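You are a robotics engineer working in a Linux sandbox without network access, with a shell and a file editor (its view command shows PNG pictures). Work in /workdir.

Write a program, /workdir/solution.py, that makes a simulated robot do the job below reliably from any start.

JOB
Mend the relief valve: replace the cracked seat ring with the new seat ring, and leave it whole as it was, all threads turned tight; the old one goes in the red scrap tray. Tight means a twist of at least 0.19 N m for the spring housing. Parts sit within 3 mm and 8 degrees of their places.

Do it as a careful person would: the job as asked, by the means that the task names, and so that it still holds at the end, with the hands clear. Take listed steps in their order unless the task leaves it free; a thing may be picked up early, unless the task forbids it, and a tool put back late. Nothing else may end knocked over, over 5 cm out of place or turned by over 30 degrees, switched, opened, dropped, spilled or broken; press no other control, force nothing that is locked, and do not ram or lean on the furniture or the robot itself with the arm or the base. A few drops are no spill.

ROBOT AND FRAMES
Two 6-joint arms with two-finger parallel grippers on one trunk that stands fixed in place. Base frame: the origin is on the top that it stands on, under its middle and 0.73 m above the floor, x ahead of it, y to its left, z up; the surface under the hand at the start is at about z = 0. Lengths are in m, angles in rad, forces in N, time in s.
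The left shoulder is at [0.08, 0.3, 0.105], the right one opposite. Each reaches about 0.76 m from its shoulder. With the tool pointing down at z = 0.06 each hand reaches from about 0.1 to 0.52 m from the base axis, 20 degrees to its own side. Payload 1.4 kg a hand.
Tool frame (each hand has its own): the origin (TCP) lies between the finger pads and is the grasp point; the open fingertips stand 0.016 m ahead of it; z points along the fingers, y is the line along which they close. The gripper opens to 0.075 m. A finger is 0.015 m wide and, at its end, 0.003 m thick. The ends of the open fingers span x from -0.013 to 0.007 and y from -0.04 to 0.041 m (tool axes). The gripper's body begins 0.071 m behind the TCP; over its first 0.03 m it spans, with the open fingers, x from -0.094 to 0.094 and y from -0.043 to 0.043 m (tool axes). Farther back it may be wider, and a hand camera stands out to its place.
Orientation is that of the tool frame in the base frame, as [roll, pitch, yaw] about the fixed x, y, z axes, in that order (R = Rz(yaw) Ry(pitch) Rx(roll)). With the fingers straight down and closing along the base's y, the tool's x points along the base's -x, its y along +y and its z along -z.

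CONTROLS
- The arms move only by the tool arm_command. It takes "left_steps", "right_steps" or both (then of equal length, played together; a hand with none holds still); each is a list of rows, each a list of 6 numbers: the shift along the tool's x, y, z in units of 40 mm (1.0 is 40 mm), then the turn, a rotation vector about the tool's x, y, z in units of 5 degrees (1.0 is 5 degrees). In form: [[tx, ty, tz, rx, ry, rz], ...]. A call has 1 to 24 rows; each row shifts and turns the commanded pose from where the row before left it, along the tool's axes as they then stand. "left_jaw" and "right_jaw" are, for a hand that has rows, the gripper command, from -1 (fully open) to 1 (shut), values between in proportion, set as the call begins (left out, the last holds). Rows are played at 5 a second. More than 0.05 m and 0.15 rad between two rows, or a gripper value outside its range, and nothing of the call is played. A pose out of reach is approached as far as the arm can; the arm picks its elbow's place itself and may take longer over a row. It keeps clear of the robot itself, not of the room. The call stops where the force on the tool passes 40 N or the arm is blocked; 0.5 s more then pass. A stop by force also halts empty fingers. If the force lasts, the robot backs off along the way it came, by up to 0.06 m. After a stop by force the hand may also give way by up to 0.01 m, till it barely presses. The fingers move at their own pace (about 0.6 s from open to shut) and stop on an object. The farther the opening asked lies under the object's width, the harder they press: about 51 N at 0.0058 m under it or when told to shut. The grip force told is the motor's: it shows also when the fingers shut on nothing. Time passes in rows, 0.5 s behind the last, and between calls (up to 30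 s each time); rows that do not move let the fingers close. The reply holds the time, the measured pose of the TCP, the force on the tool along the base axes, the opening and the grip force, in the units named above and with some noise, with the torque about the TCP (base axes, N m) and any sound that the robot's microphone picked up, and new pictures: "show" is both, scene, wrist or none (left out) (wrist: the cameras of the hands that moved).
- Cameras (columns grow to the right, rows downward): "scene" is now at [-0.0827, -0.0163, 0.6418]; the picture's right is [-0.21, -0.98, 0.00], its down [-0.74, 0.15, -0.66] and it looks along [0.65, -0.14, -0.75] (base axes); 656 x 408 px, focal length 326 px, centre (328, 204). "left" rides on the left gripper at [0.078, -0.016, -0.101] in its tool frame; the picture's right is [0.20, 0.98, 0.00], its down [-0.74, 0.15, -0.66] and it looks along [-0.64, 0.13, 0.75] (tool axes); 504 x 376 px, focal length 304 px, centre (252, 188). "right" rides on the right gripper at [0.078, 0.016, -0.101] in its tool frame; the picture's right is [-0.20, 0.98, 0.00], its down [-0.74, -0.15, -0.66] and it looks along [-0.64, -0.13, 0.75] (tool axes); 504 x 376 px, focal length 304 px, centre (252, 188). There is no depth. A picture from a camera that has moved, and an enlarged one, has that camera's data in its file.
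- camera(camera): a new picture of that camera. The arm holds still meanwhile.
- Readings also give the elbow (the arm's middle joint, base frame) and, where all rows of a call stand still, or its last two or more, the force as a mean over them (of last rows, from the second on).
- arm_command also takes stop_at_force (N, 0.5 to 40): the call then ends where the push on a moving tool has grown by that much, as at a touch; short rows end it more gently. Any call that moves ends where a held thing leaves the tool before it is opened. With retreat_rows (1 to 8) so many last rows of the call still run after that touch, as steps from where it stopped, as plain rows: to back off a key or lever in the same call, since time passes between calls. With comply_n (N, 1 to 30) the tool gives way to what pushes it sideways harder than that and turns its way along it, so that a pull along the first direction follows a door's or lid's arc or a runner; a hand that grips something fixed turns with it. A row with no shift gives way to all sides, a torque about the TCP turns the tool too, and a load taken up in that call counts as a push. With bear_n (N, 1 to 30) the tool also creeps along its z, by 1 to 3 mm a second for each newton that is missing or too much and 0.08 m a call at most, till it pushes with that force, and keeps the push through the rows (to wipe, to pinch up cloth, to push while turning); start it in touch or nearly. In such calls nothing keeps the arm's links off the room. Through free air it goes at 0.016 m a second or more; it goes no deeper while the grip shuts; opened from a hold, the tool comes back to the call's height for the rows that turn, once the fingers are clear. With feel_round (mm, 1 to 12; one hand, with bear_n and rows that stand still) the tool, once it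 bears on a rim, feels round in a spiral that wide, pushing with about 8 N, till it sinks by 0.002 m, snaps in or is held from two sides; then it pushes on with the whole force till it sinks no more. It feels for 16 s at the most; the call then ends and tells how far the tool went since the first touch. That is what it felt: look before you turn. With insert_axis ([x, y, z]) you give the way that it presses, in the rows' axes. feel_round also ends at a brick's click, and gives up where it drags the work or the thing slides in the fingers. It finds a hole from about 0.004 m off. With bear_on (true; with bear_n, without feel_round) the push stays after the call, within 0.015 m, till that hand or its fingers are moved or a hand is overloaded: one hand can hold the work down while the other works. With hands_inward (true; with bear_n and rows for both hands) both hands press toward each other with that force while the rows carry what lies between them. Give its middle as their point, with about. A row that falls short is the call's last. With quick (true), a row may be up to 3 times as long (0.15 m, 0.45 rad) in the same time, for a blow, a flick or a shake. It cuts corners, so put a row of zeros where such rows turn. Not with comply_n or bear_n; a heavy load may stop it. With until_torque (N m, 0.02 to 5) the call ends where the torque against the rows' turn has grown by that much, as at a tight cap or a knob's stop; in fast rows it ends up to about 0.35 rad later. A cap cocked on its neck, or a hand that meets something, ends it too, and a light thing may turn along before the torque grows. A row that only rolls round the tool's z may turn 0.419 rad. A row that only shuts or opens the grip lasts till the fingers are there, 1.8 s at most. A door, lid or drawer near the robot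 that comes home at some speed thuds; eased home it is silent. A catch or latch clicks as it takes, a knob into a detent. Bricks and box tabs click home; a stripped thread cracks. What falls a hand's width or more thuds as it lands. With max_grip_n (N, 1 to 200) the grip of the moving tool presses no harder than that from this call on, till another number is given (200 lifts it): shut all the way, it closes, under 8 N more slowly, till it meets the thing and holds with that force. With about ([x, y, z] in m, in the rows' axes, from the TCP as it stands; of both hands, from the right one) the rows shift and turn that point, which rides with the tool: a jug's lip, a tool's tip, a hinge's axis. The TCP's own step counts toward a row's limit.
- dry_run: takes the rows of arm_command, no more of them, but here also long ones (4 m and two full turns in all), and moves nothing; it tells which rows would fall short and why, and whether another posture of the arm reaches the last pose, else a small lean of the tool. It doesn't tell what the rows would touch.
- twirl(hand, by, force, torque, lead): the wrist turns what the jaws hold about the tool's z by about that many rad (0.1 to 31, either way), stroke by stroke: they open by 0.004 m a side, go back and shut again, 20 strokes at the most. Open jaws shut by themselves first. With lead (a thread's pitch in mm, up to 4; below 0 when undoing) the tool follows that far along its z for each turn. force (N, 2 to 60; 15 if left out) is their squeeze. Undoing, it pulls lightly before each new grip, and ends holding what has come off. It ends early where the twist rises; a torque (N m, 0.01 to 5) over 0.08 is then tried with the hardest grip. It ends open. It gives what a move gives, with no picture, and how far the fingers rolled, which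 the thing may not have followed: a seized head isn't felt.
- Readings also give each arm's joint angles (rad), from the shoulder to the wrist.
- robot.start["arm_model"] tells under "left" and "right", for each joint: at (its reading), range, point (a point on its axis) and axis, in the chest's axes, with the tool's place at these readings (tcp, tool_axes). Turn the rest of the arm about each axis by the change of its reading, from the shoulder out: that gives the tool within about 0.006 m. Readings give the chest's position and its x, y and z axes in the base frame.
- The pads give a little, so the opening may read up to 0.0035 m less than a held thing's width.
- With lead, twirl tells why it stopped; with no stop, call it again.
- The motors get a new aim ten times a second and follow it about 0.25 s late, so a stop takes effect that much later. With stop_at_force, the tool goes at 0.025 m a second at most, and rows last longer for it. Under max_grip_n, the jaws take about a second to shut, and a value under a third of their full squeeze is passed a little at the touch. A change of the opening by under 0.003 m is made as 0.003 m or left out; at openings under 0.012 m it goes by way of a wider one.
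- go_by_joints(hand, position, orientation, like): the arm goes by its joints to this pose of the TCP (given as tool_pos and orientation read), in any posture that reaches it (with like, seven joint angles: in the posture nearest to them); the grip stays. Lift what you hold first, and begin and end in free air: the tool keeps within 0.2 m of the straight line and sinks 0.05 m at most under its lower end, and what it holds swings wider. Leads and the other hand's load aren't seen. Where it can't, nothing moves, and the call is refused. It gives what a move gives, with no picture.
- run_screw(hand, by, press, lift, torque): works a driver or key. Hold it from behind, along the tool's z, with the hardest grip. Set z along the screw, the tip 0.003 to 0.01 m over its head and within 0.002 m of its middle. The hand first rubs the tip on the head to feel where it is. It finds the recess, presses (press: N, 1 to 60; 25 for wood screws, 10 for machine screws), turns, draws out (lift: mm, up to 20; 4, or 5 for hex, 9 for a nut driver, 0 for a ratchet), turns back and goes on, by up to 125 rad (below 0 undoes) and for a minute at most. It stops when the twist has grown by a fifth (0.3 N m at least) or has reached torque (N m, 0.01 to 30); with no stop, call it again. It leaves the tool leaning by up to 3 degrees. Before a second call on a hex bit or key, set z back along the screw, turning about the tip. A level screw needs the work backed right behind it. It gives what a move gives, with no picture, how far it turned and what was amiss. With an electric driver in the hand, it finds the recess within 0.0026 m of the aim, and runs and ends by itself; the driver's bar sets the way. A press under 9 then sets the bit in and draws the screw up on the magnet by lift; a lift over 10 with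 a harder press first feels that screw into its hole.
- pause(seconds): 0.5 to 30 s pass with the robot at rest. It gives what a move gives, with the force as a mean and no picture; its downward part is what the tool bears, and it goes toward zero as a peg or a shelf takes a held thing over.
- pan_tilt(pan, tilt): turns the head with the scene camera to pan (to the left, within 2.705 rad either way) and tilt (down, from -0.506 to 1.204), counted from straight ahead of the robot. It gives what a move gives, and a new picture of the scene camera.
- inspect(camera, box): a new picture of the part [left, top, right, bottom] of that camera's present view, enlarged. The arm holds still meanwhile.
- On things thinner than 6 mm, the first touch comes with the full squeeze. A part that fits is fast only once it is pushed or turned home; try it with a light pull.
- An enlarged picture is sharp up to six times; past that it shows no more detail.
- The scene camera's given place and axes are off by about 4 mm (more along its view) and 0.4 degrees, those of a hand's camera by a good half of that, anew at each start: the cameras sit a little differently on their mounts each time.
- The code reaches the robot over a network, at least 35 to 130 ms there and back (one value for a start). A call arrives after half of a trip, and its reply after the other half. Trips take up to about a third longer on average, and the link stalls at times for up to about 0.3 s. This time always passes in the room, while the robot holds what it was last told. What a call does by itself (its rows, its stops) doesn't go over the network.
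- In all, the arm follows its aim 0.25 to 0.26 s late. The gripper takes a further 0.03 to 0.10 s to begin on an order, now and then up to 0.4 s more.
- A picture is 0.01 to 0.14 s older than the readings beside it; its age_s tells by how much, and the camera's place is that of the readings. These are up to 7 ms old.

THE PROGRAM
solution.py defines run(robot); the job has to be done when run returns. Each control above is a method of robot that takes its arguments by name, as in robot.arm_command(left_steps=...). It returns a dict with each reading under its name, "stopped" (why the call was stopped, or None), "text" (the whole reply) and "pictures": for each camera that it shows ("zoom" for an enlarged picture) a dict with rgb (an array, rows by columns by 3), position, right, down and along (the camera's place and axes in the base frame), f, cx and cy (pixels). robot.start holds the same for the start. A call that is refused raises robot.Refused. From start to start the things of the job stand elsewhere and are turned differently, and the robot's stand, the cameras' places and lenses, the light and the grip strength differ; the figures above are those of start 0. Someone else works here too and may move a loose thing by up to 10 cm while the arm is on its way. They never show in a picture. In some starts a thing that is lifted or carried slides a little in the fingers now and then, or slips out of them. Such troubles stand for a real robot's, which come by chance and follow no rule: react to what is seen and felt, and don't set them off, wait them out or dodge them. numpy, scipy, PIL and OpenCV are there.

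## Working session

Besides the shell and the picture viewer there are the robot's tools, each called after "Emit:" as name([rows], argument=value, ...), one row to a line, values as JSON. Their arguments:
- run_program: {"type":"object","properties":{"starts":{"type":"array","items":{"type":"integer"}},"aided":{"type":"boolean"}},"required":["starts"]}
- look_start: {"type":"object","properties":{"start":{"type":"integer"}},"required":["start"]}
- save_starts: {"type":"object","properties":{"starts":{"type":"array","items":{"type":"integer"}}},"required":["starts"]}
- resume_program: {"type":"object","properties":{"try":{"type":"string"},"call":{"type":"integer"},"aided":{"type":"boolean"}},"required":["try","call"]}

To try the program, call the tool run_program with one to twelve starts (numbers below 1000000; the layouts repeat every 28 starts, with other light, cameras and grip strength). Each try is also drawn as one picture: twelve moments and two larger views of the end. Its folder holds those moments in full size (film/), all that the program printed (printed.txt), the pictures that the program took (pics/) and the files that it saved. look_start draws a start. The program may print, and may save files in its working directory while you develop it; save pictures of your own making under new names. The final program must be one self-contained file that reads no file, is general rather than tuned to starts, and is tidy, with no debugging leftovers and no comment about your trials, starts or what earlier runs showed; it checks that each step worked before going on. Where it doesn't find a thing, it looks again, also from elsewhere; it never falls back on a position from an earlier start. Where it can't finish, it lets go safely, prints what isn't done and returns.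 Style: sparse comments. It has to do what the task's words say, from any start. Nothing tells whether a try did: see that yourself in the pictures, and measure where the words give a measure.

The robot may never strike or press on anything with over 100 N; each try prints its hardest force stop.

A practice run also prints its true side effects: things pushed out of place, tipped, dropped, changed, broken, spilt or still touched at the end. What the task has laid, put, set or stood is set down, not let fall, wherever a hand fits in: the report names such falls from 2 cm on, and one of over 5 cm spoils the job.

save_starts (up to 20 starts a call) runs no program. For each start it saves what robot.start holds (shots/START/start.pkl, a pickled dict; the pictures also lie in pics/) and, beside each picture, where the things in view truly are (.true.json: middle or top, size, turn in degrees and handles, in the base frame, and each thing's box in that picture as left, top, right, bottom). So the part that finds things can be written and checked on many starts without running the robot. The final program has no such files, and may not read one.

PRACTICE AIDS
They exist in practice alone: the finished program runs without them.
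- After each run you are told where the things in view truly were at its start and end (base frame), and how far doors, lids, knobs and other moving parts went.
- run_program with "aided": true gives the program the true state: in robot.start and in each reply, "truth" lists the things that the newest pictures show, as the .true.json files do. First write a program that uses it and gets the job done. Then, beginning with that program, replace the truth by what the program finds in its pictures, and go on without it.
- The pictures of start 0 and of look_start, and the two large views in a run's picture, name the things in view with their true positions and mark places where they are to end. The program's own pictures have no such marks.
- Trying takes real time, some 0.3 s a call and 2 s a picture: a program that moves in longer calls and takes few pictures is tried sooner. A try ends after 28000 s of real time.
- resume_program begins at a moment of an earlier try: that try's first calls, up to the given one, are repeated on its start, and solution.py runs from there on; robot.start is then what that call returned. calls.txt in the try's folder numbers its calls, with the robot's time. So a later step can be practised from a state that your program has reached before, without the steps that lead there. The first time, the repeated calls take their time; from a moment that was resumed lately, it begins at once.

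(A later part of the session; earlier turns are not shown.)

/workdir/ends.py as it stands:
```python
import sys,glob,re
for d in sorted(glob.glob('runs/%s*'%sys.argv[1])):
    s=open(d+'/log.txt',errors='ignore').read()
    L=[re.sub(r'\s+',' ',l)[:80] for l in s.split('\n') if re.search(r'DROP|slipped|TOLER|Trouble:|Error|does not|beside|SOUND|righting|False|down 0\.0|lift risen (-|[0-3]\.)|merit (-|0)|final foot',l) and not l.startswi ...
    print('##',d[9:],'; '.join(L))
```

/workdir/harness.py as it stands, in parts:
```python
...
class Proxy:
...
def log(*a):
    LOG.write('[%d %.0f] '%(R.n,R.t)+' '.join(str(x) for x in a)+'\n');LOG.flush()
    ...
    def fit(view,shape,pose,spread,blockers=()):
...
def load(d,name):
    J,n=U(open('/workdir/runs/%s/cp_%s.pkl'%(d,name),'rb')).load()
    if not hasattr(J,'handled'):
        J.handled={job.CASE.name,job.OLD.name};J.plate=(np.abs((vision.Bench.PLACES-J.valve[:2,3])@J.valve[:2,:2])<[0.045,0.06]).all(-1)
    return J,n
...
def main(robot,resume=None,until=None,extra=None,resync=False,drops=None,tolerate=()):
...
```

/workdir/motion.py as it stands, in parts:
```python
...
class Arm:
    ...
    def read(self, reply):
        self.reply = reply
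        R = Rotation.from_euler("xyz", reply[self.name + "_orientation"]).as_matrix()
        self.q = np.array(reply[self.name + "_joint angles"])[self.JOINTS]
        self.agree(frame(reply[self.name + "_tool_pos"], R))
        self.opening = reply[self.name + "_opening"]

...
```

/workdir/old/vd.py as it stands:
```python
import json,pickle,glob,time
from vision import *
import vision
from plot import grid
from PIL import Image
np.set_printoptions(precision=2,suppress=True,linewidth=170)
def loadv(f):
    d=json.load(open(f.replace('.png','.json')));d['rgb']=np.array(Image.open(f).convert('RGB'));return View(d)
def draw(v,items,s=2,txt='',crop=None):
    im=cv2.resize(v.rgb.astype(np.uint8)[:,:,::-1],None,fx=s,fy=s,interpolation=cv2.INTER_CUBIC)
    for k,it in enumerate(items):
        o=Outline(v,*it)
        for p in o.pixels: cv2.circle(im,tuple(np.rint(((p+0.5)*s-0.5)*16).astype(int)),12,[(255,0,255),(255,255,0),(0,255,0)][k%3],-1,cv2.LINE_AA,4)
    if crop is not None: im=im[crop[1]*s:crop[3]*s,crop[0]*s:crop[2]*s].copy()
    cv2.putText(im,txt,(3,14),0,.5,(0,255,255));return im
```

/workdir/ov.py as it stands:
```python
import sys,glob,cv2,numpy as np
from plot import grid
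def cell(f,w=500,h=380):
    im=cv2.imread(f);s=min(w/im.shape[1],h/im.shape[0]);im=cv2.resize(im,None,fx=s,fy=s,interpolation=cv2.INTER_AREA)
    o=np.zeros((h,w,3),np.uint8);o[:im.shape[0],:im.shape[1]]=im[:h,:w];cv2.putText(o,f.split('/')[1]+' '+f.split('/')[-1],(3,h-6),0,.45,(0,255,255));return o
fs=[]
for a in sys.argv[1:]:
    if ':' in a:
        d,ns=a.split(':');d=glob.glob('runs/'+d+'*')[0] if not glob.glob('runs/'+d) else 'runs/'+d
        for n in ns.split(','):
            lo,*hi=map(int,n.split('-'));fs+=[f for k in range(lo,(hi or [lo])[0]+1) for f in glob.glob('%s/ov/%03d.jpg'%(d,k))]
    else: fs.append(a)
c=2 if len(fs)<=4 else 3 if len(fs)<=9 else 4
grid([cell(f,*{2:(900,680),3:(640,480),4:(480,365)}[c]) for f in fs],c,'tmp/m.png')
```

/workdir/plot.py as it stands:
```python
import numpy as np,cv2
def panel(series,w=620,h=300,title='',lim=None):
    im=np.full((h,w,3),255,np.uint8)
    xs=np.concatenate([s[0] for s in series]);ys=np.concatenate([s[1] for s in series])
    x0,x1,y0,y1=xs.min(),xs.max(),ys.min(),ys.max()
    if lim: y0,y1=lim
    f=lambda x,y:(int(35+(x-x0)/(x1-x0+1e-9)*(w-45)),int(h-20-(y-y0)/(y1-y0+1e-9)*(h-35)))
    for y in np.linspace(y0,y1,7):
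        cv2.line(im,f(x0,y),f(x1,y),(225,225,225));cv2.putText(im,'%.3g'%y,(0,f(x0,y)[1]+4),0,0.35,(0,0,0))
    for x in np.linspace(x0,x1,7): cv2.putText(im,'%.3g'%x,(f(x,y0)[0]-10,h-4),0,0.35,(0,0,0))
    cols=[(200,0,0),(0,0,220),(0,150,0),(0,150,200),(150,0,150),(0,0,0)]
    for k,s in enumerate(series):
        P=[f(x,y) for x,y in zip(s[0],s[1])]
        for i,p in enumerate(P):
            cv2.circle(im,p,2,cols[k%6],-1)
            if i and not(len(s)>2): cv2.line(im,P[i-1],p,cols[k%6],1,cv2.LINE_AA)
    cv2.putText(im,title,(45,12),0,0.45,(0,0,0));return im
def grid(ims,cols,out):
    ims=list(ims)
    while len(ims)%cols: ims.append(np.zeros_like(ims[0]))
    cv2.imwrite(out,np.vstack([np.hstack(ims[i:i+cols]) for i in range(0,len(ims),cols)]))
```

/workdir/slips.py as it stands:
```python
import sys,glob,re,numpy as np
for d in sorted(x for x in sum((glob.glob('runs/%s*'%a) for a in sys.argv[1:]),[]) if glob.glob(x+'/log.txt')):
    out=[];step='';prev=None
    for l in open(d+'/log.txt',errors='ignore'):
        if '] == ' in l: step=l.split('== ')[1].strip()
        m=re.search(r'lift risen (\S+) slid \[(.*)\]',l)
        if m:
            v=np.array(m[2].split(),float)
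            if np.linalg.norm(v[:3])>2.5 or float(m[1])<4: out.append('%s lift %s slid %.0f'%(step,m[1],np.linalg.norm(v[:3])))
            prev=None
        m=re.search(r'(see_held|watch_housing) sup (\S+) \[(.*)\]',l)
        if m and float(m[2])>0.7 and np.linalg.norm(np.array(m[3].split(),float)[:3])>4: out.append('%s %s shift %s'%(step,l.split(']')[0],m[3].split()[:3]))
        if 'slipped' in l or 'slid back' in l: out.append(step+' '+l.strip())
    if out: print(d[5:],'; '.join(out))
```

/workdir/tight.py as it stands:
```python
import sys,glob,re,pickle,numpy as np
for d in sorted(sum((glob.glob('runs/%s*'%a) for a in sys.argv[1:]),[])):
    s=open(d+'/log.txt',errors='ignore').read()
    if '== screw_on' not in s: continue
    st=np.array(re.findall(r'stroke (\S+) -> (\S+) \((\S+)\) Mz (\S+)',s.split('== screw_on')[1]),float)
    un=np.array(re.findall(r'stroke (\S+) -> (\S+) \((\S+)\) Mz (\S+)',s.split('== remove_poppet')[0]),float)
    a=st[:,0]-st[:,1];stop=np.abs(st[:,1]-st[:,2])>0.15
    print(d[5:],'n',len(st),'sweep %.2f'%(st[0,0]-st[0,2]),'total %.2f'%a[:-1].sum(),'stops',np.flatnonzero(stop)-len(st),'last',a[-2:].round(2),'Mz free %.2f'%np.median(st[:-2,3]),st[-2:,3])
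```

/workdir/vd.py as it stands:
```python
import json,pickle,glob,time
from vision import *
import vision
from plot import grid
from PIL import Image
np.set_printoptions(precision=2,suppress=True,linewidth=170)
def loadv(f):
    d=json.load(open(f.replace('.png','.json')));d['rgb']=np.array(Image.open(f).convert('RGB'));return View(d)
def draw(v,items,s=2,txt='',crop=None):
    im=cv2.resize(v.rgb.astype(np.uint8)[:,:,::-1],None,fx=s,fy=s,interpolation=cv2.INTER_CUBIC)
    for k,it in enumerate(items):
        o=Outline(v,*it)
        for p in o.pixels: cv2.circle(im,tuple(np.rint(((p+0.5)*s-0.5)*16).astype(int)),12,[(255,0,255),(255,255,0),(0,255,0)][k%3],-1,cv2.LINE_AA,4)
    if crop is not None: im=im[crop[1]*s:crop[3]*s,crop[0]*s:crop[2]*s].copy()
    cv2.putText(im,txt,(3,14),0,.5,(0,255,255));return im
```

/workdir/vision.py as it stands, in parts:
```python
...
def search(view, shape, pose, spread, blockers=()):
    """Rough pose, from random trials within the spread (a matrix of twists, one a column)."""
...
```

```bash
cd /workdir && python ends.py 059; python tight.py 059 | tail -15; python slips.py 059 | tail -20
```

```text
## start235 [187 319] down 0.0 [-0.25 -0.59 0.66]; [220 347] down 0.0 [ 2.01 -0.06 0.41]; [263 389] down 0.0 [-2.41 -1.25 -4.71]; [269 393] down 0.0 [-1.03 -0.77 -4.61]; [280 400] down 0.0 [-0.08 0.2 -1.47]; [337 602] final foot 49.5
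## start255 [98 210] SOUND heard: thud; [99 212] the spring housing slipped out of the fingers; [114 226] righting 1.2 right lean [ 0.07 0.44 -0.9 ] to [[ 0. 0. 1. ]; [269 404] down 0.0 [-0.12 0.3 -0.13]; [301 431] down 0.0 [1.01 0.67 0.55]; [344 474] down 0.0 [ 1.8 0.13 -6.12]; [354 480] down 0.0 [-0.5 -0.34 -5.78]; [383 498] down 0.0 [-0.26 -0.27 -1.55]; [450 696] final foot 49.9
## start265 [193 311] down 0.0 [-0.06 -0.28 0.22]; [209 327] down 0.0 [-0.48 -0.59 -0.04]; [260 372] down 0.0 [-0.5 -0.92 -4.58]; [266 376] down 0.0 [-1.26 0.91 -4.71]; [276 381] down 0.0 [-0.28 0.37 -1.44]; [335 576] final foot 49.8
## start283 [198 314] down 0.0 [-0.03 0.25 -0.41]; [214 330] down 0.0 [ 0.47 -0.32 0.42]; [258 373] down 0.0 [ 1.54 -0.21 -6.6 ]; [264 377] down 0.0 [-0.23 -0.32 -7. ]; [270 380] down 0.0 [-0.42 -0.47 -1.31]; [337 578] final foot 50.6
## start286 [194 313] down 0.0 [-0.22 -0.14 -0.17]; [236 345] down 0.0 [-1.57 -0.16 4.92]; [239 351] down 0.003 [ 0.4 1.59 -0.05]; [285 394] down 0.0 [ 1.09 -0.88 -4.73]; [291 399] down 0.0 [-0.66 -0.16 -5.79]; [297 402] down 0.0 [-0.17 -0.18 -1.49]; [364 600] final foot 49.7
## start308 [152 278] choose [ 0.41 -0.01 0. ] swing -0.20 lean 0.15 merit -0.1; [176 301] down 0.0 [-0.62 0.24 0.73]; [202 324] down 0.0 [0.27 0.22 0.06]; [251 368] down 0.0 [-1.13 0.05 -5.29]; [257 372] down 0.0 [-1.27 -1.19 -4.93]; [274 382] down 0.0 [-0.24 0.3 -1.56]; [331 580] final foot 48.6
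## start309 [194 323] down 0.0 [-0.12 -0.48 -0.22]; [237 356] down 0.0 [ 0.72 -0.23 0.29]; [280 398] down 0.0 [-0.68 -0.73 -3.96]; [286 402] down 0.0 [-1.42 1.22 -5.35]; [292 405] down 0.0 [-0.52 -0.7 -1.51]; [360 602] final foot 50.2
## start310 [180 315] down 0.0 [0.07 0.03 0.62]; [196 331] down 0.0 [ 0.32 -1.04 0.57]; [243 376] down 0.0 [-1.13 -0.42 -5.1 ]; [254 384] down 0.0 [-0.4 -0.57 -4.07]; [265 391] down 0.0 [-0.57 0.51 -1.64]; [326 599] final foot 49.2
## start311 [192 312] down 0.0 [ 0.21 0.41 -0.44]; [231 343] down 0.0 [0.99 0.43 3.9 ]; [234 349] down 0.003 [0.61 0.79 0.45]; [277 391] down 0.0 [ 0.84 -0.6 -4.78]; [283 395] down 0.0 [ 0.19 -0.1 -6.52]; [292 399] down 0.0 [-0.63 -0.73 -1.35]; [359 596] final foot 48.8
## start314 motion.Trouble: the valve is not in sight
## start315 [206 338] down 0.0 [-0.14 0.12 -0.13]; [238 364] down 0.0 [ 0.82 -0.17 0.27]; [286 412] down 0.0 [ 0.42 -1.17 -6.01]; [292 416] down 0.0 [-1.23 0.92 -4.78]; [301 421] down 0.0 [-0.38 -0.36 -1.43]; [369 622] final foot 49.3
## start316 [146 285] choose [0.42 0.06 0. ] swing -1.20 lean 0.45 merit 0.7; [179 316] down 0.0 [-0.26 -0.16 5.32]; [182 322] down 0.003 [-1.18 -0.74 2.72]; [191 327] down 0.0 [0.72 0.11 6.13]; [194 333] down 0.003 [1.17 0.74 6.01]; [200 336] down 0.0 [0.85 0.55 5.81]; [203 342] down 0.003 [1.36 1.09 5.92]; [216 349] down 0.0 [-0.93 -0.07 4.85]; [219 355] down 0.003 [-1.04 -0.94 2.18]; [231 363] down 0.0 [-0.07 -0.54 0.6 ]; [247 380] down 0.0 [ 0.63 -1.16 0.58]; [291 423] down 0.0 [ 0.17 1.6 -4.26]; [303 431] down 0.0 [ 0.57 -0.31 -5.75]; [309 434] down 0.0 [-0.23 0.4 -1.68]; [377 660] final foot 49.6
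059_start235 n 11 sweep 2.85 total 25.45 stops [-3 -2 -1] last [0.31 0.32] Mz free 0.03 [0.01 0.01]
059_start255 n 10 sweep 3.20 total 25.50 stops [-3 -2 -1] last [0.19 0.19] Mz free 0.07 [0.1  0.04]
059_start265 n 11 sweep 2.95 total 25.57 stops [-3 -2 -1] last [0.42 0.01] Mz free 0.09 [0.14 0.03]
059_start283 n 10 sweep 3.20 total 25.25 stops [-3 -2 -1] last [0.03 0.14] Mz free 0.08 [-0.1   0.01]
059_start286 n 10 sweep 3.20 total 25.50 stops [-3 -2 -1] last [0.19 0.19] Mz free 0.09 [-0.03  0.01]
059_start308 n 11 sweep 2.80 total 25.41 stops [-2 -1] last [0.3  0.02] Mz free 0.08 [0.04 0.  ]
059_start309 n 10 sweep 3.15 total 24.96 stops [-3 -2 -1] last [0.11 0.09] Mz free 0.11 [0.08 0.01]
059_start310 n 12 sweep 2.75 total 26.05 stops [-3 -2 -1] last [0.31 0.01] Mz free 0.11 [0.08 0.01]
059_start311 n 10 sweep 3.20 total 25.39 stops [-3 -2 -1] last [0.14 0.14] Mz free 0.10 [-0.02  0.02]
059_start315 n 10 sweep 3.20 total 25.40 stops [-3 -2 -1] last [0.15 0.12] Mz free 0.10 [0.06 0.05]
059_start316 n 13 sweep 3.05 total 25.87 stops [-5 -3 -2 -1] last [0.35 0.01] Mz free 0.08 [0.01 0.01]
059_start255 remove_housing [99 212] the spring housing slipped out of the fingers
```

```bash
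cd /workdir && cat brief.sh; sed -n '/== fit_new_ring/,/== fit_poppet/p' runs/059_start316/log.txt | cut -c1-150 | tail -120
```

```text
#!/bin/bash
# brief.sh run from-step [to-step]
for d in runs/$1*; do echo "## $d"; sed -n "/== ${2:-prepare}/,/== ${3:-zzz}/p" $d/log.txt | grep -av '^  File\|^    \|offsets\|\.s sup 0\.[789]\|] held\|Traceback\|^$\|see_held sup 0\.[789]\|watch_housing sup 0\.[89]\|merit 3.0\|] stroke.*Mz -\?0\.[01]' | cut -c1-140; done
[141 281] == fit_new_ring
[144 282]   fit029 find sup 0.96 [ 0.3  0.1 -0.1  0.   0.   0. ]
[146 285] choose [0.42 0.06 0.  ] swing -1.20 lean 0.45 merit 0.7
[149 291]   fit030 close_in sup 1.00 [1.2 0.5 0.2 0.  0.  0. ]
[151 293]   fit031 close_in sup 0.92 [-0.2 -0.  -0.4  0.   0.   0. ]
[153 294]   fit032 close_in sup 0.88 [-0.3 -0.1 -0.3  0.   0.   0. ]
[160 302]   fit033 see_held sup 0.90 [ -0.4   0.4   0.4  -6.5 -15.4   0.1]
[160 302] held [ 3.85 -0.03 19.25] axis [-0.43 -0.   -0.9 ] op 23.8
[162 304]   fit034 see_held sup 0.89 [-0.6  0.5 -0.9 -1.2 -1.9 -0. ]
[162 304] held [ 4.05  0.01 18.95] axis [-0.43 -0.01 -0.9 ] op 23.8
[162 304] lift risen 13.5 slid [ 0.19  0.03 -0.3  -0.53 -1.68  0.38] op 23.8
[162 304] choose [ 0.33 -0.02  0.06] swing 0.00 lean 0.44 merit 3.0
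[166 310]   fit035 see_held sup 0.54 [ -0.9  -1.4   0.9  46.6 -44.8  -0.2]
[166 310]   fit036 see_held sup 0.56 [ -0.9  -1.4   8.9  50.9 -50.   -0.2]
[166 310] held [ 4.21  0.49 17.14] axis [-0.37 -0.01 -0.93] op 23.8
[167 310]   fit037 sight_boss.s sup 0.92 [-0.4  1.   0.5  1.6 -0.2  1.8]
[169 312]   fit038 sight_boss.s sup 0.93 [-0.5  0.2 -0.6 -0.9  1.2  1. ]
[170 312]   fit039 see_held sup 0.56 [-0.3 -0.4  0.   0.6 -0.5  0. ]
[170 312]   fit040 see_held sup 0.56 [-0.6 -0.6  8.2 -2.   1.6 -0. ]
[170 312] held [ 4.54  0.47 16.81] axis [-0.37 -0.01 -0.93] op 23.8
[170 312] miss [-0.54 -1.96 -1.19]
[172 313]   fit041 sight_boss.s sup 0.92 [ 0.9 -0.5  0.1  0.8 -0.5 -2.2]
[173 313]   fit042 see_held sup 0.60 [-0.2 -0.3 -0.  -0.8  0.9  0. ]
[173 313]   fit043 see_held sup 0.61 [  0.6   0.1   6.7 -35.3  34.   -0.1]
[173 313] held [ 4.73  0.49 16.55] axis [-0.37 -0.01 -0.93] op 23.8
[173 313] miss [-1.03 -1.03 -0.97]
[175 314]   fit044 sight_boss.s sup 0.89 [ 0.6 -0.6 -0.1 -0.4 -0.1 -1.4]
[176 314]   fit045 see_held sup 0.56 [-0.1 -0.2  0.   1.1 -1.   0. ]
[176 314]   fit046 see_held sup 0.49 [ -1.6  -1.1  10.5  72.7 -68.8   0.1]
[176 314] held [ 4.81  0.52 16.38] axis [-0.37 -0.01 -0.93] op 23.8
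[176 314] miss [-0.39 -0.22 -0.6 ]
[178 316]   fit047 sight_boss.s sup 0.91 [-0.5 -0.2 -1.1 -1.3  2.1  1. ]
[179 316]   fit048 see_held sup 0.61 [-0.1 -0.1 -0.1 -2.7  2.4 -0. ]
[179 316]   fit049 see_held sup 0.62 [-0.1 -0.2  7.9 -4.8  4.1 -0. ]
[179 316] held [ 4.88  0.51 16.33] axis [-0.37 -0.01 -0.93] op 23.8
[179 316] down 0.0 [-0.26 -0.16  5.32]
[181 322]   fit050 sight_boss.s sup 0.93 [ 0.3 -0.   0.3  0.1 -1.4 -0.9]
[182 322]   fit051 see_held sup 0.61 [ 0.  -0.1 -0.1 -0.2  0.2  0. ]
[182 322]   fit052 see_held sup 0.60 [  0.9   0.4   6.7 -30.9  29.    0.1]
[182 322] held [ 4.88  0.52 16.3 ] axis [-0.37 -0.01 -0.93] op 23.8
[182 322] down 0.003 [-1.18 -0.74  2.72]
[184 324]   fit053 sight_boss.s sup 0.90 [-0.5  0.9  1.4  0.6 -2.6  3. ]
[185 324]   fit054 see_held sup 0.57 [-0.  -0.1 -0.1 -0.3 -0.  -0. ]
[185 324]   fit055 see_held sup 0.60 [ 0.1 -0.   7.8 -0.4 -0.9 -0. ]
[185 324] held [ 4.88  0.53 16.33] axis [-0.37 -0.01 -0.93] op 23.8
[185 324] miss [-1.38 -1.76 -0.79]
[187 325]   fit056 sight_boss.s sup 0.93 [ 0.3 -0.5 -0.5  0.6  1.6 -2.6]
[188 325]   fit057 see_held sup 0.55 [ 0.   0.  -0.   0.6 -0.7 -0. ]
[188 325]   fit058 see_held sup 0.56 [ 0.1  0.1  7.9  1.4 -1.6 -0. ]
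[188 325] held [ 4.85  0.52 16.39] axis [-0.37 -0.01 -0.93] op 23.8
[188 325] miss [-0.37 -0.7  -0.48]
[190 327]   fit059 sight_boss.s sup 0.92 [-0.4 -0.3 -1.2 -2.   1.8  0.1]
[191 327]   fit060 see_held sup 0.59 [-0.1 -0.1  0.   0.2 -1.3 -0. ]
[191 327]   fit061 see_held sup 0.59 [-0.1 -0.1  8.  -0.1 -1.8 -0. ]
[191 327] held [ 4.88  0.51 16.31] axis [-0.37 -0.01 -0.93] op 23.8
[191 327] down 0.0 [0.72 0.11 6.13]
[193 333]   fit062 sight_boss.s sup 0.92 [ 0.1  0.   0.  -0.4 -0.7  0.2]
[194 333]   fit063 see_held sup 0.61 [ 0.  -0.1 -0.1 -1.2  0.9  0. ]
[194 333]   fit064 see_held sup 0.63 [  0.9   0.5   6.4 -37.8  36.2   0.1]
[194 333] held [ 4.89  0.52 16.31] axis [-0.37 -0.01 -0.93] op 23.8
[194 333] down 0.003 [1.17 0.74 6.01]
[196 335]   fit065 sight_boss.s sup 0.90 [-0.3  0.9  1.6  1.7 -2.5  1.6]
[197 335]   fit066 see_held sup 0.56 [ 0.  -0.1 -0.2 -2.   1.8 -0. ]
[197 335]   fit067 see_held sup 0.62 [  0.9   0.4   6.6 -30.6  29.2  -0.3]
[197 335] held [ 4.87  0.5  16.41] axis [-0.38 -0.01 -0.93] op 23.8
[197 335] miss [ 0.31 -0.73 -1.95]
[199 336]   fit068 sight_boss.s sup 0.91 [-0.3 -0.6 -1.5 -1.8  2.8 -0.7]
[200 336]   fit069 see_held sup 0.59 [ 0.  -0.  -0.1 -1.2  0.5 -0. ]
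[200 336]   fit070 see_held sup 0.59 [  0.8   0.4   6.7 -29.7  28.6  -0.2]
[200 336] held [ 4.85  0.5  16.47] axis [-0.38 -0.   -0.93] op 23.8
[200 336] down 0.0 [0.85 0.55 5.81]
[202 342]   fit071 sight_boss.s sup 0.92 [ 0.5 -0.3  0.3  0.3 -0.9 -0.9]
[203 342]   fit072 see_held sup 0.61 [ 0.  -0.1 -0.  -0.5  0.9 -0. ]
[203 342]   fit073 see_held sup 0.62 [  0.8   0.4   6.8 -29.6  30.   -0.3]
[203 342] held [ 4.86  0.49 16.45] axis [-0.38 -0.01 -0.93] op 23.8
[203 342] down 0.003 [1.36 1.09 5.92]
[205 344]   fit074 sight_boss.s sup 0.91 [ 0.2  1.   1.3  2.5 -2.4  2.2]
[206 344]   fit075 see_held sup 0.60 [-0.1 -0.1 -0.1  0.9 -0.9  0. ]
[206 344]   fit076 see_held sup 0.59 [-0.1 -0.   7.9  0.7 -0.5  0. ]
[206 344] held [ 4.85  0.47 16.46] axis [-0.38 -0.   -0.93] op 23.8
[206 344] miss [-1.61 -2.53 -1.23]
[209 346]   fit077 sight_boss.s sup 0.90 [ 0.1 -0.3 -0.6 -0.9  1.  -0.6]
[210 346]   fit078 see_held sup 0.59 [ 0.  -0.3  0.   2.5 -1.7  0. ]
[210 346]   fit079 see_held sup 0.60 [ 0.  -0.3  8.   2.1 -1.6  0. ]
[210 346] held [ 4.84  0.49 16.42] axis [-0.38 -0.   -0.93] op 23.8
[210 346] miss [-0.01 -1.28 -1.24]
[212 348]   fit080 sight_boss.s sup 0.91 [ 0.2 -0.2  0.2  1.2  0.7 -2.2]
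[213 348]   fit081 see_held sup 0.57 [ 0.  -0.1 -0.1 -0.1  0.8  0. ]
[213 348]   fit082 see_held sup 0.57 [ -1.4  -1.2  10.1  54.7 -53.   -0.1]
[213 348] held [ 4.85  0.51 16.42] axis [-0.38 -0.   -0.93] op 23.8
[213 348] miss [-0.19 -0.15 -1.55]
[215 349]   fit083 sight_boss.s sup 0.90 [-0.4 -0.3 -1.3 -1.7  2.2  0.9]
[216 349]   fit084 see_held sup 0.59 [-0.  -0.2 -0.2 -1.2  1.1 -0. ]
[216 349]   fit085 see_held sup 0.65 [  0.9   0.4   6.6 -32.5  30.8  -0. ]
[216 349] held [ 4.91  0.49 16.38] axis [-0.38 -0.   -0.93] op 23.8
[216 349] down 0.0 [-0.93 -0.07  4.85]
[218 355]   fit086 sight_boss.s sup 0.92 [-0.   0.4  0.1  0.5 -0.5  0.1]
[219 355]   fit087 see_held sup 0.60 [ 0.3 -0.3 -0.1  7.4 -6.4  0. ]
[219 355]   fit088 see_held sup 0.62 [ 0.6 -0.   7.7  9.9 -9.7  0. ]
[219 355] held [ 4.81  0.48 16.43] axis [-0.37 -0.01 -0.93] op 23.8
[219 355] down 0.003 [-1.04 -0.94  2.18]
[221 357]   fit089 sight_boss.s sup 0.93 [ 0.2  0.3  1.5  0.5 -2.8  1.1]
[222 357]   fit090 see_held sup 0.59 [  0.4   0.2  -0.7 -12.8  12.2  -0. ]
[222 357]   fit091 see_held sup 0.64 [  0.7   0.4   7.  -18.2  16.   -0.1]
[222 357] held [ 4.64  0.36 17.24] axis [-0.39 -0.01 -0.92] op 23.8
[222 357] miss [-1.46 -1.11 -4.51]
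[227 361]   fit092 sight_boss.s sup 0.93 [ 0.1 -0.6 -0.2 -1.   0.2 -1.2]
[228 361]   fit093 see_held sup 0.65 [ 0.2  0.1 -0.4 -4.6  6.4 -0. ]
[228 361]   fit094 see_held sup 0.59 [ -0.5  -0.4   8.9  28.7 -28.4   0.1]
[228 361] held [ 4.45  0.31 17.69] axis [-0.39 -0.01 -0.92] op 23.8
[228 361] miss [ 0.34 -0.07 -1.34]
[230 363]   fit095 sight_boss.s sup 0.95 [-0.4 -0.2 -1.1 -0.5  2.7 -1. ]
[231 363]   fit096 see_held sup 0.67 [ 0.3  0.  -0.2  3.6 -3.3  0. ]
[231 363]   fit097 see_held sup 0.62 [ -0.5  -0.4   9.1  44.7 -44.9   0.1]
[231 363] held [ 4.3   0.25 17.95] axis [-0.39 -0.01 -0.92] op 23.8
[231 363] down 0.0 [-0.07 -0.54  0.6 ]
[235 367]   fit098 see_seated.s sup 0.85 [-0.   0.8  1.6  1.9 -2.3  2.2]
[235 367]   fit099 see_seated sup 0.99 [ 0.2 -0.2 -0.1 -1.5 -5.2 -0. ]
[235 367] seated [ 0.2  -0.2  -0.12 -1.49 -5.15 -0.01] True
[237 372] == fit_poppet
```

View /workdir/runs/059_start255/film.png

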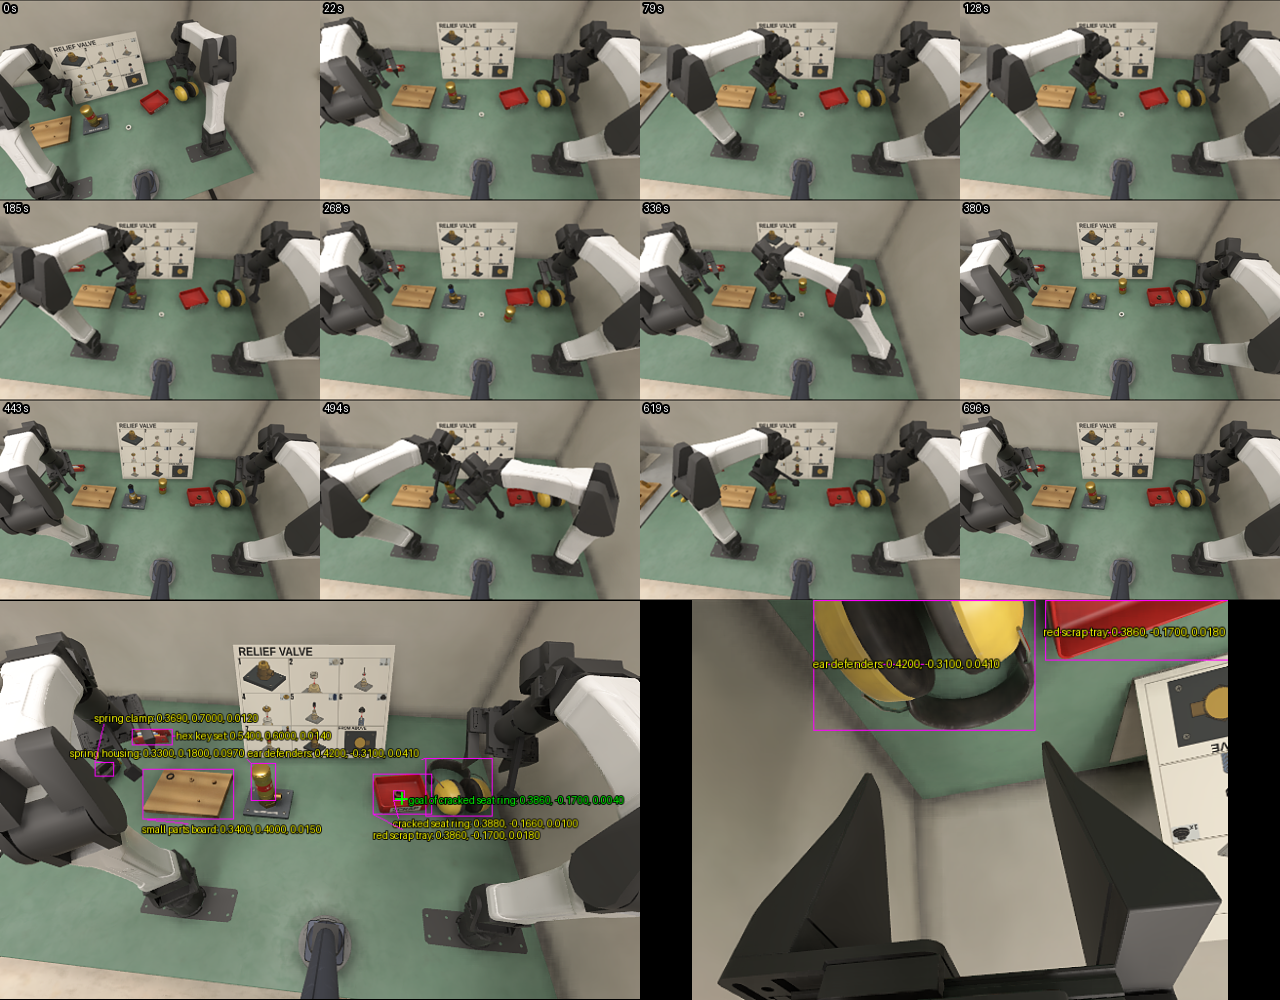

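```bash
cd /workdir && sed -n '/slipped out/,/== remove_poppet/p' runs/059_start255/log.txt | cut -c1-170 | grep -v held | head -60; ls runs/059_start255/pics | grep scene.png | tr '\n' ' '; python ov.py 059_start316:34,35,39,48
```

```text
[99 212] the spring housing slipped out of the fingers
[108 221]   fit014 find sup 0.16 [-4.   6.4 -0.6  0.   0.   0. ]
[109 221]   fit015 find sup 0.03 [2.6 1.1 0.2 0.  0.  0. ]
[110 221]   fit016 find sup 0.04 [-2.2  4.2  0.1  0.   0.   0. ]
[111 221]   fit017 find sup 0.06 [ 1.6 -8.8 -0.2  0.   0.   0. ]
[112 221]   fit018 find sup 0.85 [-22.5  -0.5   0.2  13.4  -2.9 409.4]
[112 221]   fit019 find sup 0.97 [  -1.7   -8.2    3.3  -40.8    4.7 -153.1]
[112 221]   fit020 find sup 0.86 [  22.9   -0.5    1.6   17.1    0.9 -635. ]
[114 226] righting 1.2 right lean [ 0.07  0.44 -0.9 ] to [[ 0.    0.    1.  ]
 [ 0.26 -0.09  0.  ]]
[117 232]   fit021 close_in sup 0.86 [-0.8  3.9 -5.7 10.6 -1.1 25.4]
[119 233]   fit022 close_in sup 0.75 [-0.4  1.2  0.2  5.9 -0.8 -0.1]
[121 235]   fit023 close_in sup 0.68 [ 0.   0.3  0.1  0.8 -0.1  1.7]
[126 240] lift risen 7.0 slid [ 0.2  -0.11 -0.06  0.68  1.87  2.52] op 43.2
[158 270]   fit050 find sup 0.85 [-2.3 -1.7  1.4  0.   0.   0. ]
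[160 273] choose [ 0.26 -0.1   0.  ] swing 0.00 lean 0.45 merit 3.0
[163 279]   fit051 close_in sup 0.80 [ 0.8 -2.1  3.2  0.   0.   0. ]
[165 281]   fit052 close_in sup 0.73 [-1.   0.3 -1.1  0.   0.   0. ]
[167 282]   fit053 close_in sup 0.78 [-1.2 -0.3 -0.2  0.   0.   0. ]
[172 288] lift risen 11.6 slid [ 0.08 -0.13  0.14  3.19  3.25 -0.51] op 44.6
[177 300] choose [0.4  0.06 0.  ] swing 0.00 lean 0.45 merit 3.0
[177 300] choose [0.15 0.04 0.  ] swing 0.00 lean 0.45 merit 3.0
[177 300] choose [0.15 0.   0.  ] swing 0.20 lean 0.45 merit 3.0
[177 300] choose [0.43 0.09 0.  ] swing 0.20 lean 0.45 merit 3.0
[177 300] choose [ 0.17 -0.04  0.  ] swing 0.00 lean 0.45 merit 3.0
[177 300] choose [ 0.21 -0.07  0.  ] swing 0.00 lean 0.45 merit 3.0
[187 312]   fit060 park_housing sup 0.93 [12.8 -9.3  0.8  0.   0.   0. ]
[189 317] == remove_poppet
000_scene.png 001_scene.png 010_scene.png 011_scene.png 133_scene.png 140_scene.png 186_scene.png 189_scene.png 221_scene.png 243_scene.png 244_scene.png 245_scene.png 271_scene.png 272_scene.png 274_scene.png 277_scene.png 345_scene.png 348_scene.png 
```

View /workdir/tmp/m.png

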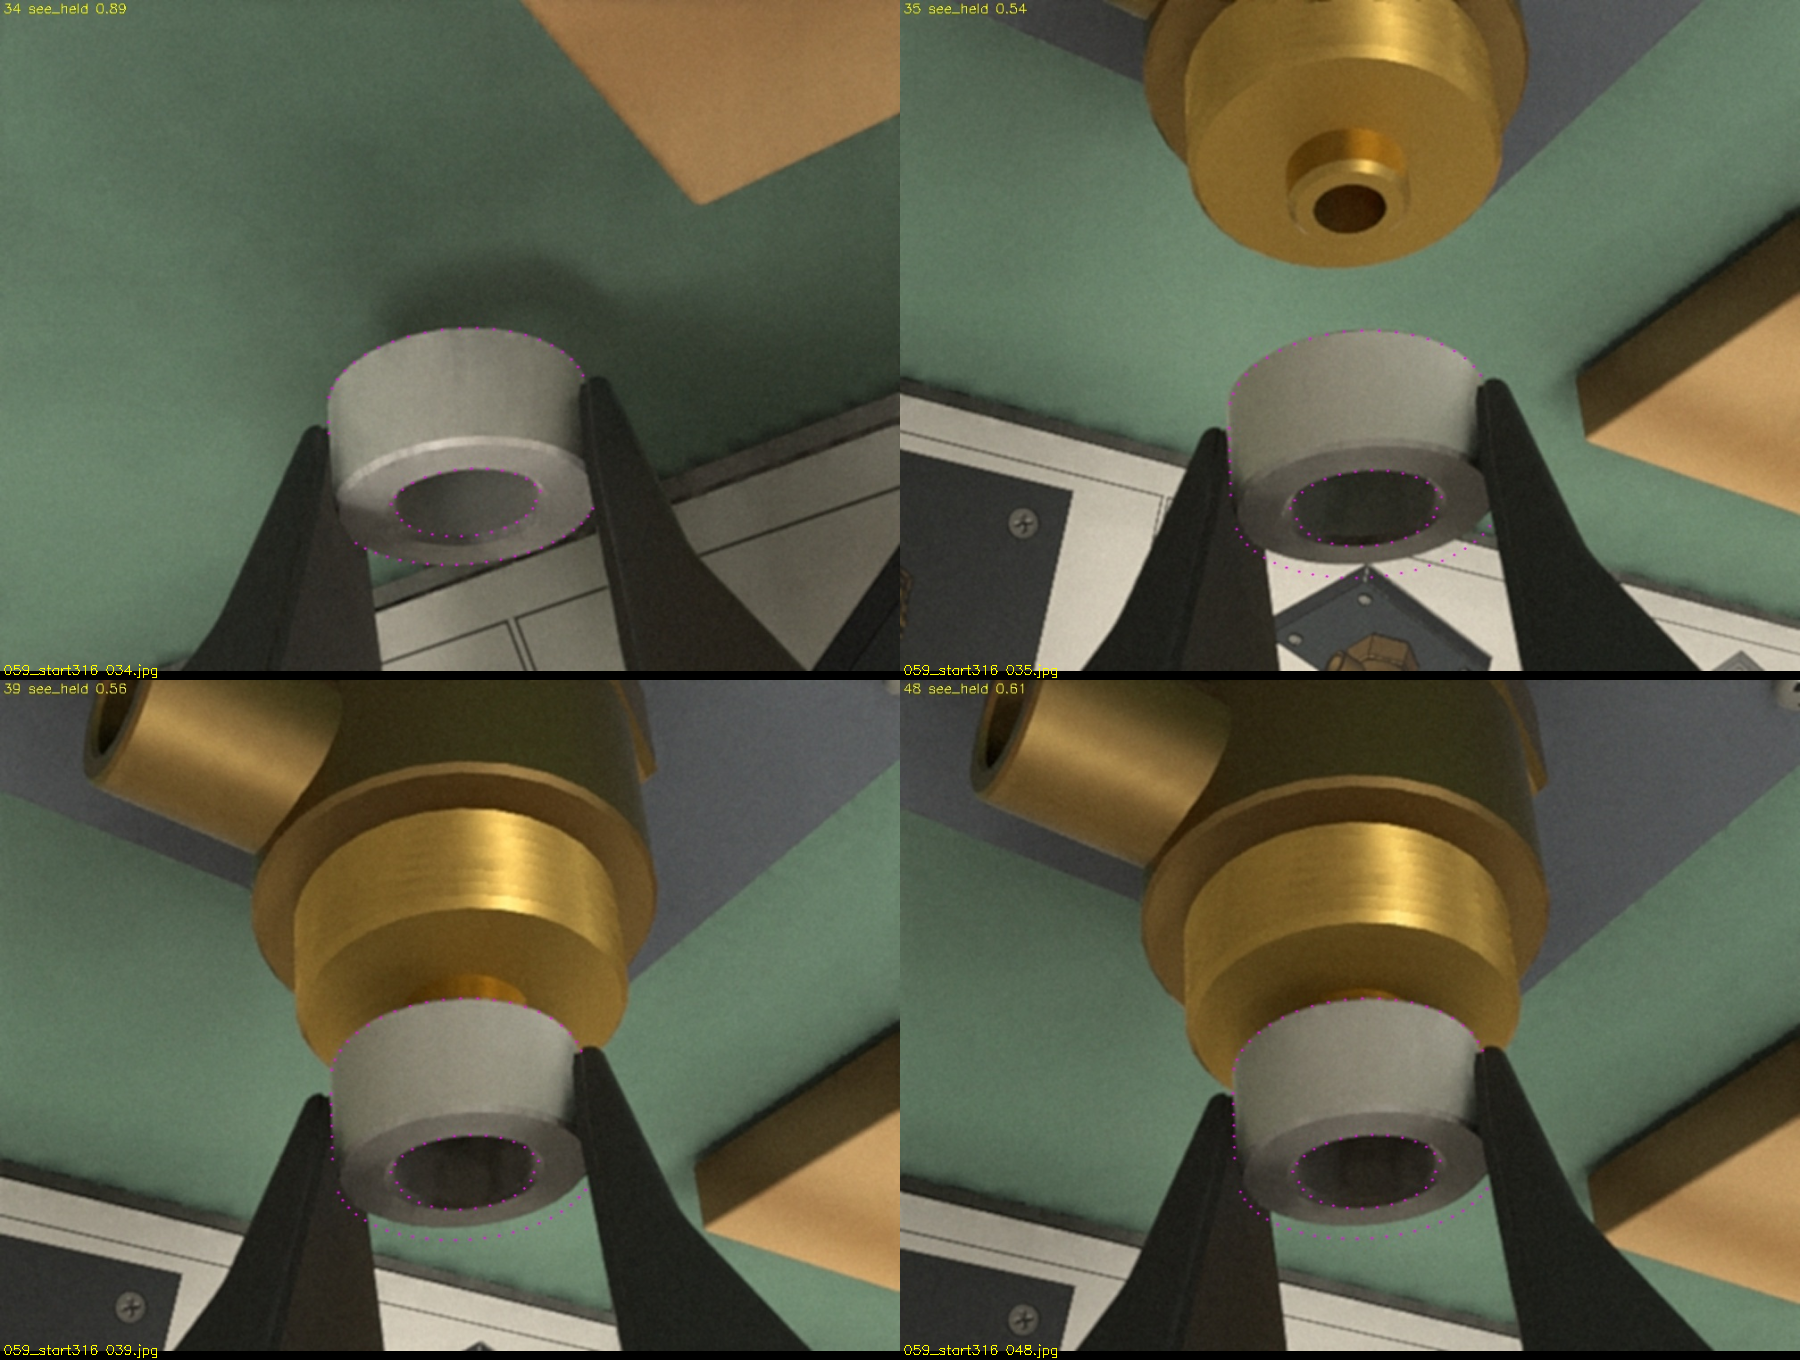

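```bash
cd /workdir && cat t_bias.py; cat t_rc.py | head -60; python - <<'E'
import cv2,numpy as np
a=[cv2.imread('/workdir/runs/059_start255/pics/%s_scene.png'%n)[120:330,250:560] for n in ('011','133','140','186')]
cv2.imwrite('/workdir/tmp/m.png',cv2.resize(np.vstack([np.hstack(a[:2]),np.hstack(a[2:])]),None,fx=2.2,fy=2.2,interpolation=cv2.INTER_CUBIC))
E
```

```text
import harness,re,glob,json,pickle,sys
from vd import *
from job import *
def picture(d,k):
    (vw,),pose,spread,out,n=pickle.load(open('%s/ov/%03d.pkl'%(d,k),'rb'))
    best=None
    for f in glob.glob(d+'/pics/*zoom*.json'):
        j=json.load(open(f))
        e=abs(j['f']-vw[1])+abs(j['cx']-0.5-vw[2][0])+abs(j['cy']-0.5-vw[2][1])
        if e<1e-3:
            c=(norm(np.array(j['position'])-vw[0][:3,3]),f)
            best=c if best is None else max(best,c,key=lambda c:c[1])
    if best is None: return None
    v=loadv(best[1].replace('.json','.png'));v.pose=vw[0];return v,out
def cases():
    for d in sorted(glob.glob('runs/05[157]_*')+glob.glob('runs/048_*')):
        s=open(d+'/log.txt',errors='ignore').read()
        if '== screw_on' not in s: continue
        k=int(re.findall(r'fit(\d+) watch_housing sup',s)[-1])
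        p=picture(d,k)
        if p is None: continue
        J,_=harness.load(d[5:],'fit_housing')
        yield d,k,p[0],p[1],J
if __name__=='__main__':
    out=[]
    for d,k,v,seen,J in cases():
        off=seen[:3,3]-J.at_valve(0.056)
        if off[2]>0.0005: continue
        ray=J.at_valve(0.08)-v.eye;dist=norm(ray);h=ray[:2]/norm(ray[:2])
        print(d[5:],J.main.name[0],k,'along %.2f side %.2f z %.2f'%(off[:2]@h*1e3,np.cross(np.r_[h,0],off)[2]*1e3,off[2]*1e3),'dist %.0f elev %.0f'%(dist*1e3,np.degrees(np.arcsin(-ray[2]/dist))),'tilt',seen[:2,2]*1e3)
        out.append((d,k,v.pose,v.f,v.centre,v.rgb.astype(np.uint8),seen,J.valve))
    pickle.dump(out,open('tmp/bias.pkl','wb'))
from fitset import *
data=[]
for d in sorted(glob.glob('runs/03[46]_*')):
    k=fits(d,'seat sup')
    if k: data.append(load_fit(d,k[0]))
groups={'wall':Shape(walls=[(0.0125,0.001,0.011,WHITE)]),'foot':Shape(rims=[(0.0125,0.0005,ABOVE,NEAR,WHITE)]),
 'far':Shape(rims=[(0.0123,0.0116,IN,FAR,WHITE)]),'innear':Shape(rims=[(0.0072,0.012,OUT,(-60,60),ANY)]),'infar':Shape(rims=[(0.0072,0.012,OUT,(120,240),ANY)]),
 'inside':Shape(rims=[(0.0072,0.012,OUT,(70,110),ANY),(0.0072,0.012,OUT,(-110,-70),ANY)])}
for g,s in groups.items():
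    r=[]
    for v,pose,_,_ in data:
        o=Outline(v,s,pose);st=o.response(0.5,24,1).mean(2).mean(0);r.append((st.argmax()-24)*0.5*norm(v.eye-pose[:3,3])/v.f*1e3)
    print(g,np.round(r,2),'median %.2f'%np.median(r))
def test(shape):
    m=np.array([np.r_[twist(p,(o:=fit(v,shape,p,sp))[0])*1e3,o[1]] for v,p,sp,_ in data]);print(m.mean(0),m.std(0))
test(NEW_RING)
for R,rf,far in ((0.01255,0.0124,(0.0066,0.0114)),(0.01257,0.0124,(0.0066,0.0114)),(0.01255,0.01235,None),(0.0126,0.0124,None)):
    test(Shape(solids=[(0.0124,0,0.0115)],walls=[(R,0.001,0.011,WHITE)],rims=[(R,0.0005,ABOVE,NEAR,WHITE),(rf,0.0116,IN,FAR,WHITE),(0.0072,0.012,OUT,NEAR,ANY)]+([(*far,OUT,FAR,ANY)] if far else [])))
print()
for R,zf,rf,zt,far in ((0.01255,0.0007,0.0123,0.0120,(0.0066,0.0117)),(0.01254,0.0006,0.0123,0.0119,(0.0066,0.0116)),(0.01253,0.0007,0.0123,0.012,(0.0066,0.0116))):
    test(Shape(solids=[(0.0124,0,0.0115)],walls=[(R,0.001,0.011,WHITE)],rims=[(R,zf,ABOVE,NEAR,WHITE),(rf,zt,IN,FAR,WHITE),(0.0072,0.012,OUT,NEAR,ANY),(*far,OUT,FAR,ANY)]))
```

View /workdir/tmp/m.png

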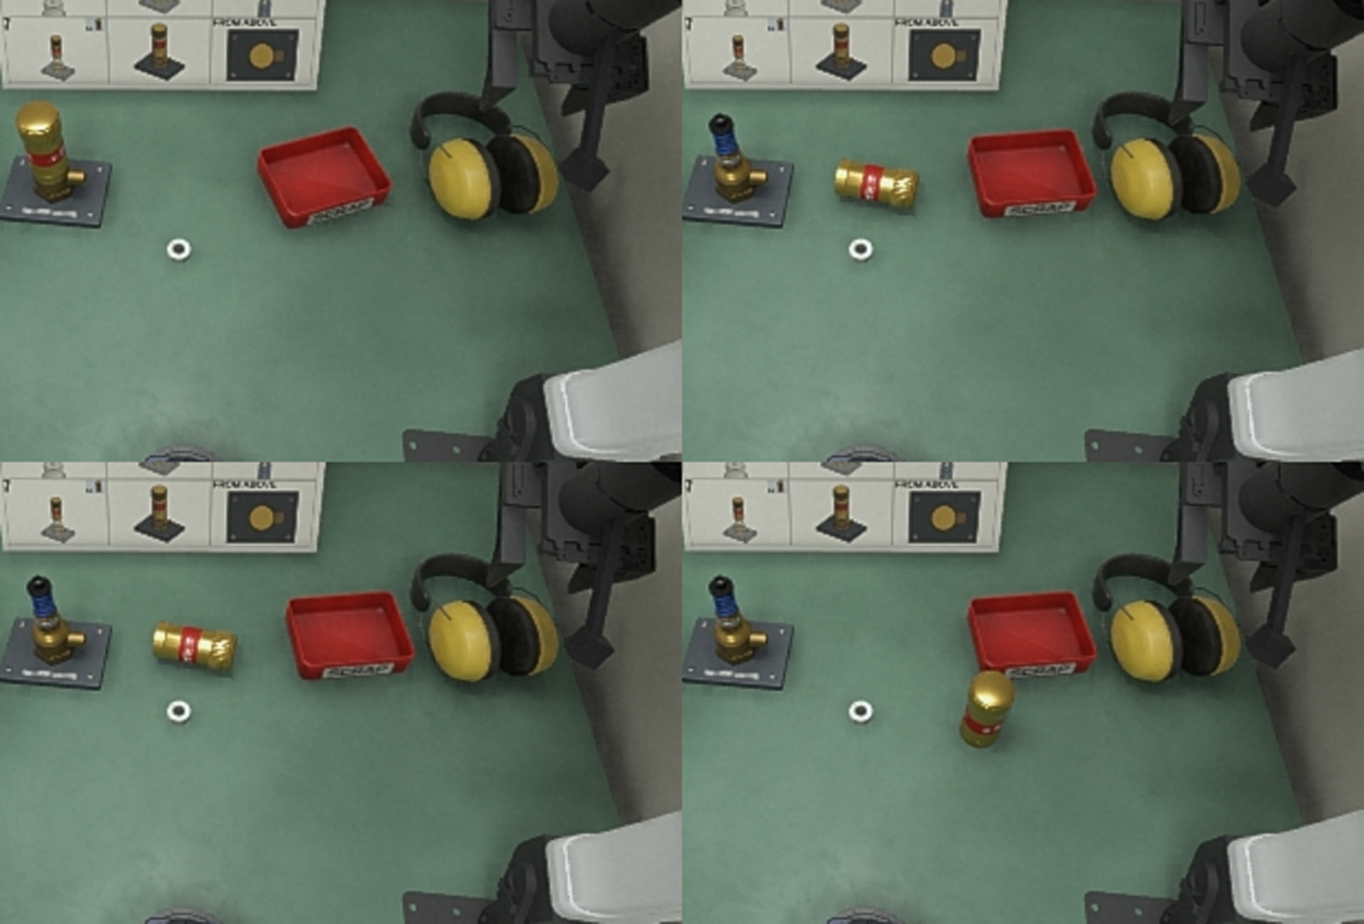

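```bash
cd /workdir && cat > mk_held.py <<'E'
import harness,re,glob,json,pickle,sys
from vd import *
from job import *
def pictures(d):
    return [(f,json.load(open(f))) for f in sorted(glob.glob(d+'/pics/*zoom*.json'))]
out=[]
for d in sorted(glob.glob('runs/05[1579]_*')+glob.glob('runs/048_*')):
    s=open(d+'/log.txt',errors='ignore').read()
    if '== fit_poppet' not in s or '== fit_new_ring' not in s: continue
    seg=s[s.index('== fit_new_ring'):s.index('== fit_poppet')]
    if seg.count('lift risen')!=1: continue
    J,_=harness.load(d[5:],'fit_new_ring');P=pictures(d)
    fr=[];seen=set();used=-1;contact=False
    lines=seg.split('\n')
    for i,l in enumerate(lines):
        m=re.match(r'\[(\d+) \d+\]\s+fit(\d+) see_held',l)
        if not m or m[1] in seen: continue
        seen.add(m[1])
        (vw,),pose,spread,o,n=pickle.load(open('%s/ov/%03d.pkl'%(d,int(m[2])),'rb'))
        c=[k for k,(f,j) in enumerate(P) if k>used and abs(j['f']-vw[1])+abs(j['cx']-0.5-vw[2][0])+abs(j['cy']-0.5-vw[2][1])<1e-3]
        if not c: continue
        used=c[0];v=loadv(P[used][0].replace('.json','.png'))
        nxt=' '.join(lines[i+1:i+4])
        contact|=bool(re.search(r'\[%s \d+\] down'%m[1],nxt))
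        fr.append(dict(k=int(m[2]),pose=vw[0],f=vw[1],c=vw[2],file=P[used][0].replace('.json','.png'),p0=pose,spread=spread,out=o,contact=contact))
    op=float(re.findall(r'op ([\d.]+)',seg)[-1])/1e3
    out.append(dict(d=d,fr=fr,camera=J.main.camera,valve=J.valve,op=op,downs=len(re.findall('down 0',seg))))
    print(d,len(fr),sum(f['contact'] for f in fr),end='; ')
pickle.dump(out,open('tmp/held.pkl','wb'))
E
python mk_held.py
```

```text
runs/048_start140 5 1; runs/048_start141 6 1; runs/048_start142 6 1; runs/048_start143 6 1; runs/048_start144 7 1; runs/048_start145 7 1; runs/048_start146 5 1; runs/048_start147 5 1; runs/048_start148 8 1; runs/048_start149 9 2; runs/048_start150 6 1; runs/048_start151 6 1; runs/051_start196 8 1; runs/051_start197 5 1; runs/051_start198 6 1; runs/051_start199 7 1; runs/051_start202 6 1; runs/051_start203 6 1; runs/051_start208 11 5; runs/051_start209 7 1; runs/055_start225 8 1; runs/055_start226 7 1; runs/055_start227 6 1; runs/055_start228 6 1; runs/055_start229 8 2; runs/055_start230 6 1; runs/055_start231 6 1; runs/055_start232 6 1; runs/055_start233 8 1; runs/055_start234 8 1; runs/055_start235 6 1; runs/057_start252 6 1; runs/057_start253 7 1; runs/057_start255 5 1; runs/057_start258 7 1; runs/057_start259 5 1; runs/057_start264 5 1; runs/057_start265 6 1; runs/057_start280 13 6; runs/057_start281 6 1; runs/057_start283 6 1; runs/057_start286 6 1; runs/057_start287 6 1; runs/059_start235 6 1; runs/059_start255 5 1; runs/059_start265 7 1; runs/059_start283 8 1; runs/059_start286 5 1; runs/059_start308 5 1; runs/059_start309 6 1; runs/059_start310 5 1; runs/059_start311 5 1; runs/059_start315 7 1; runs/059_start316 23 17; 
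```

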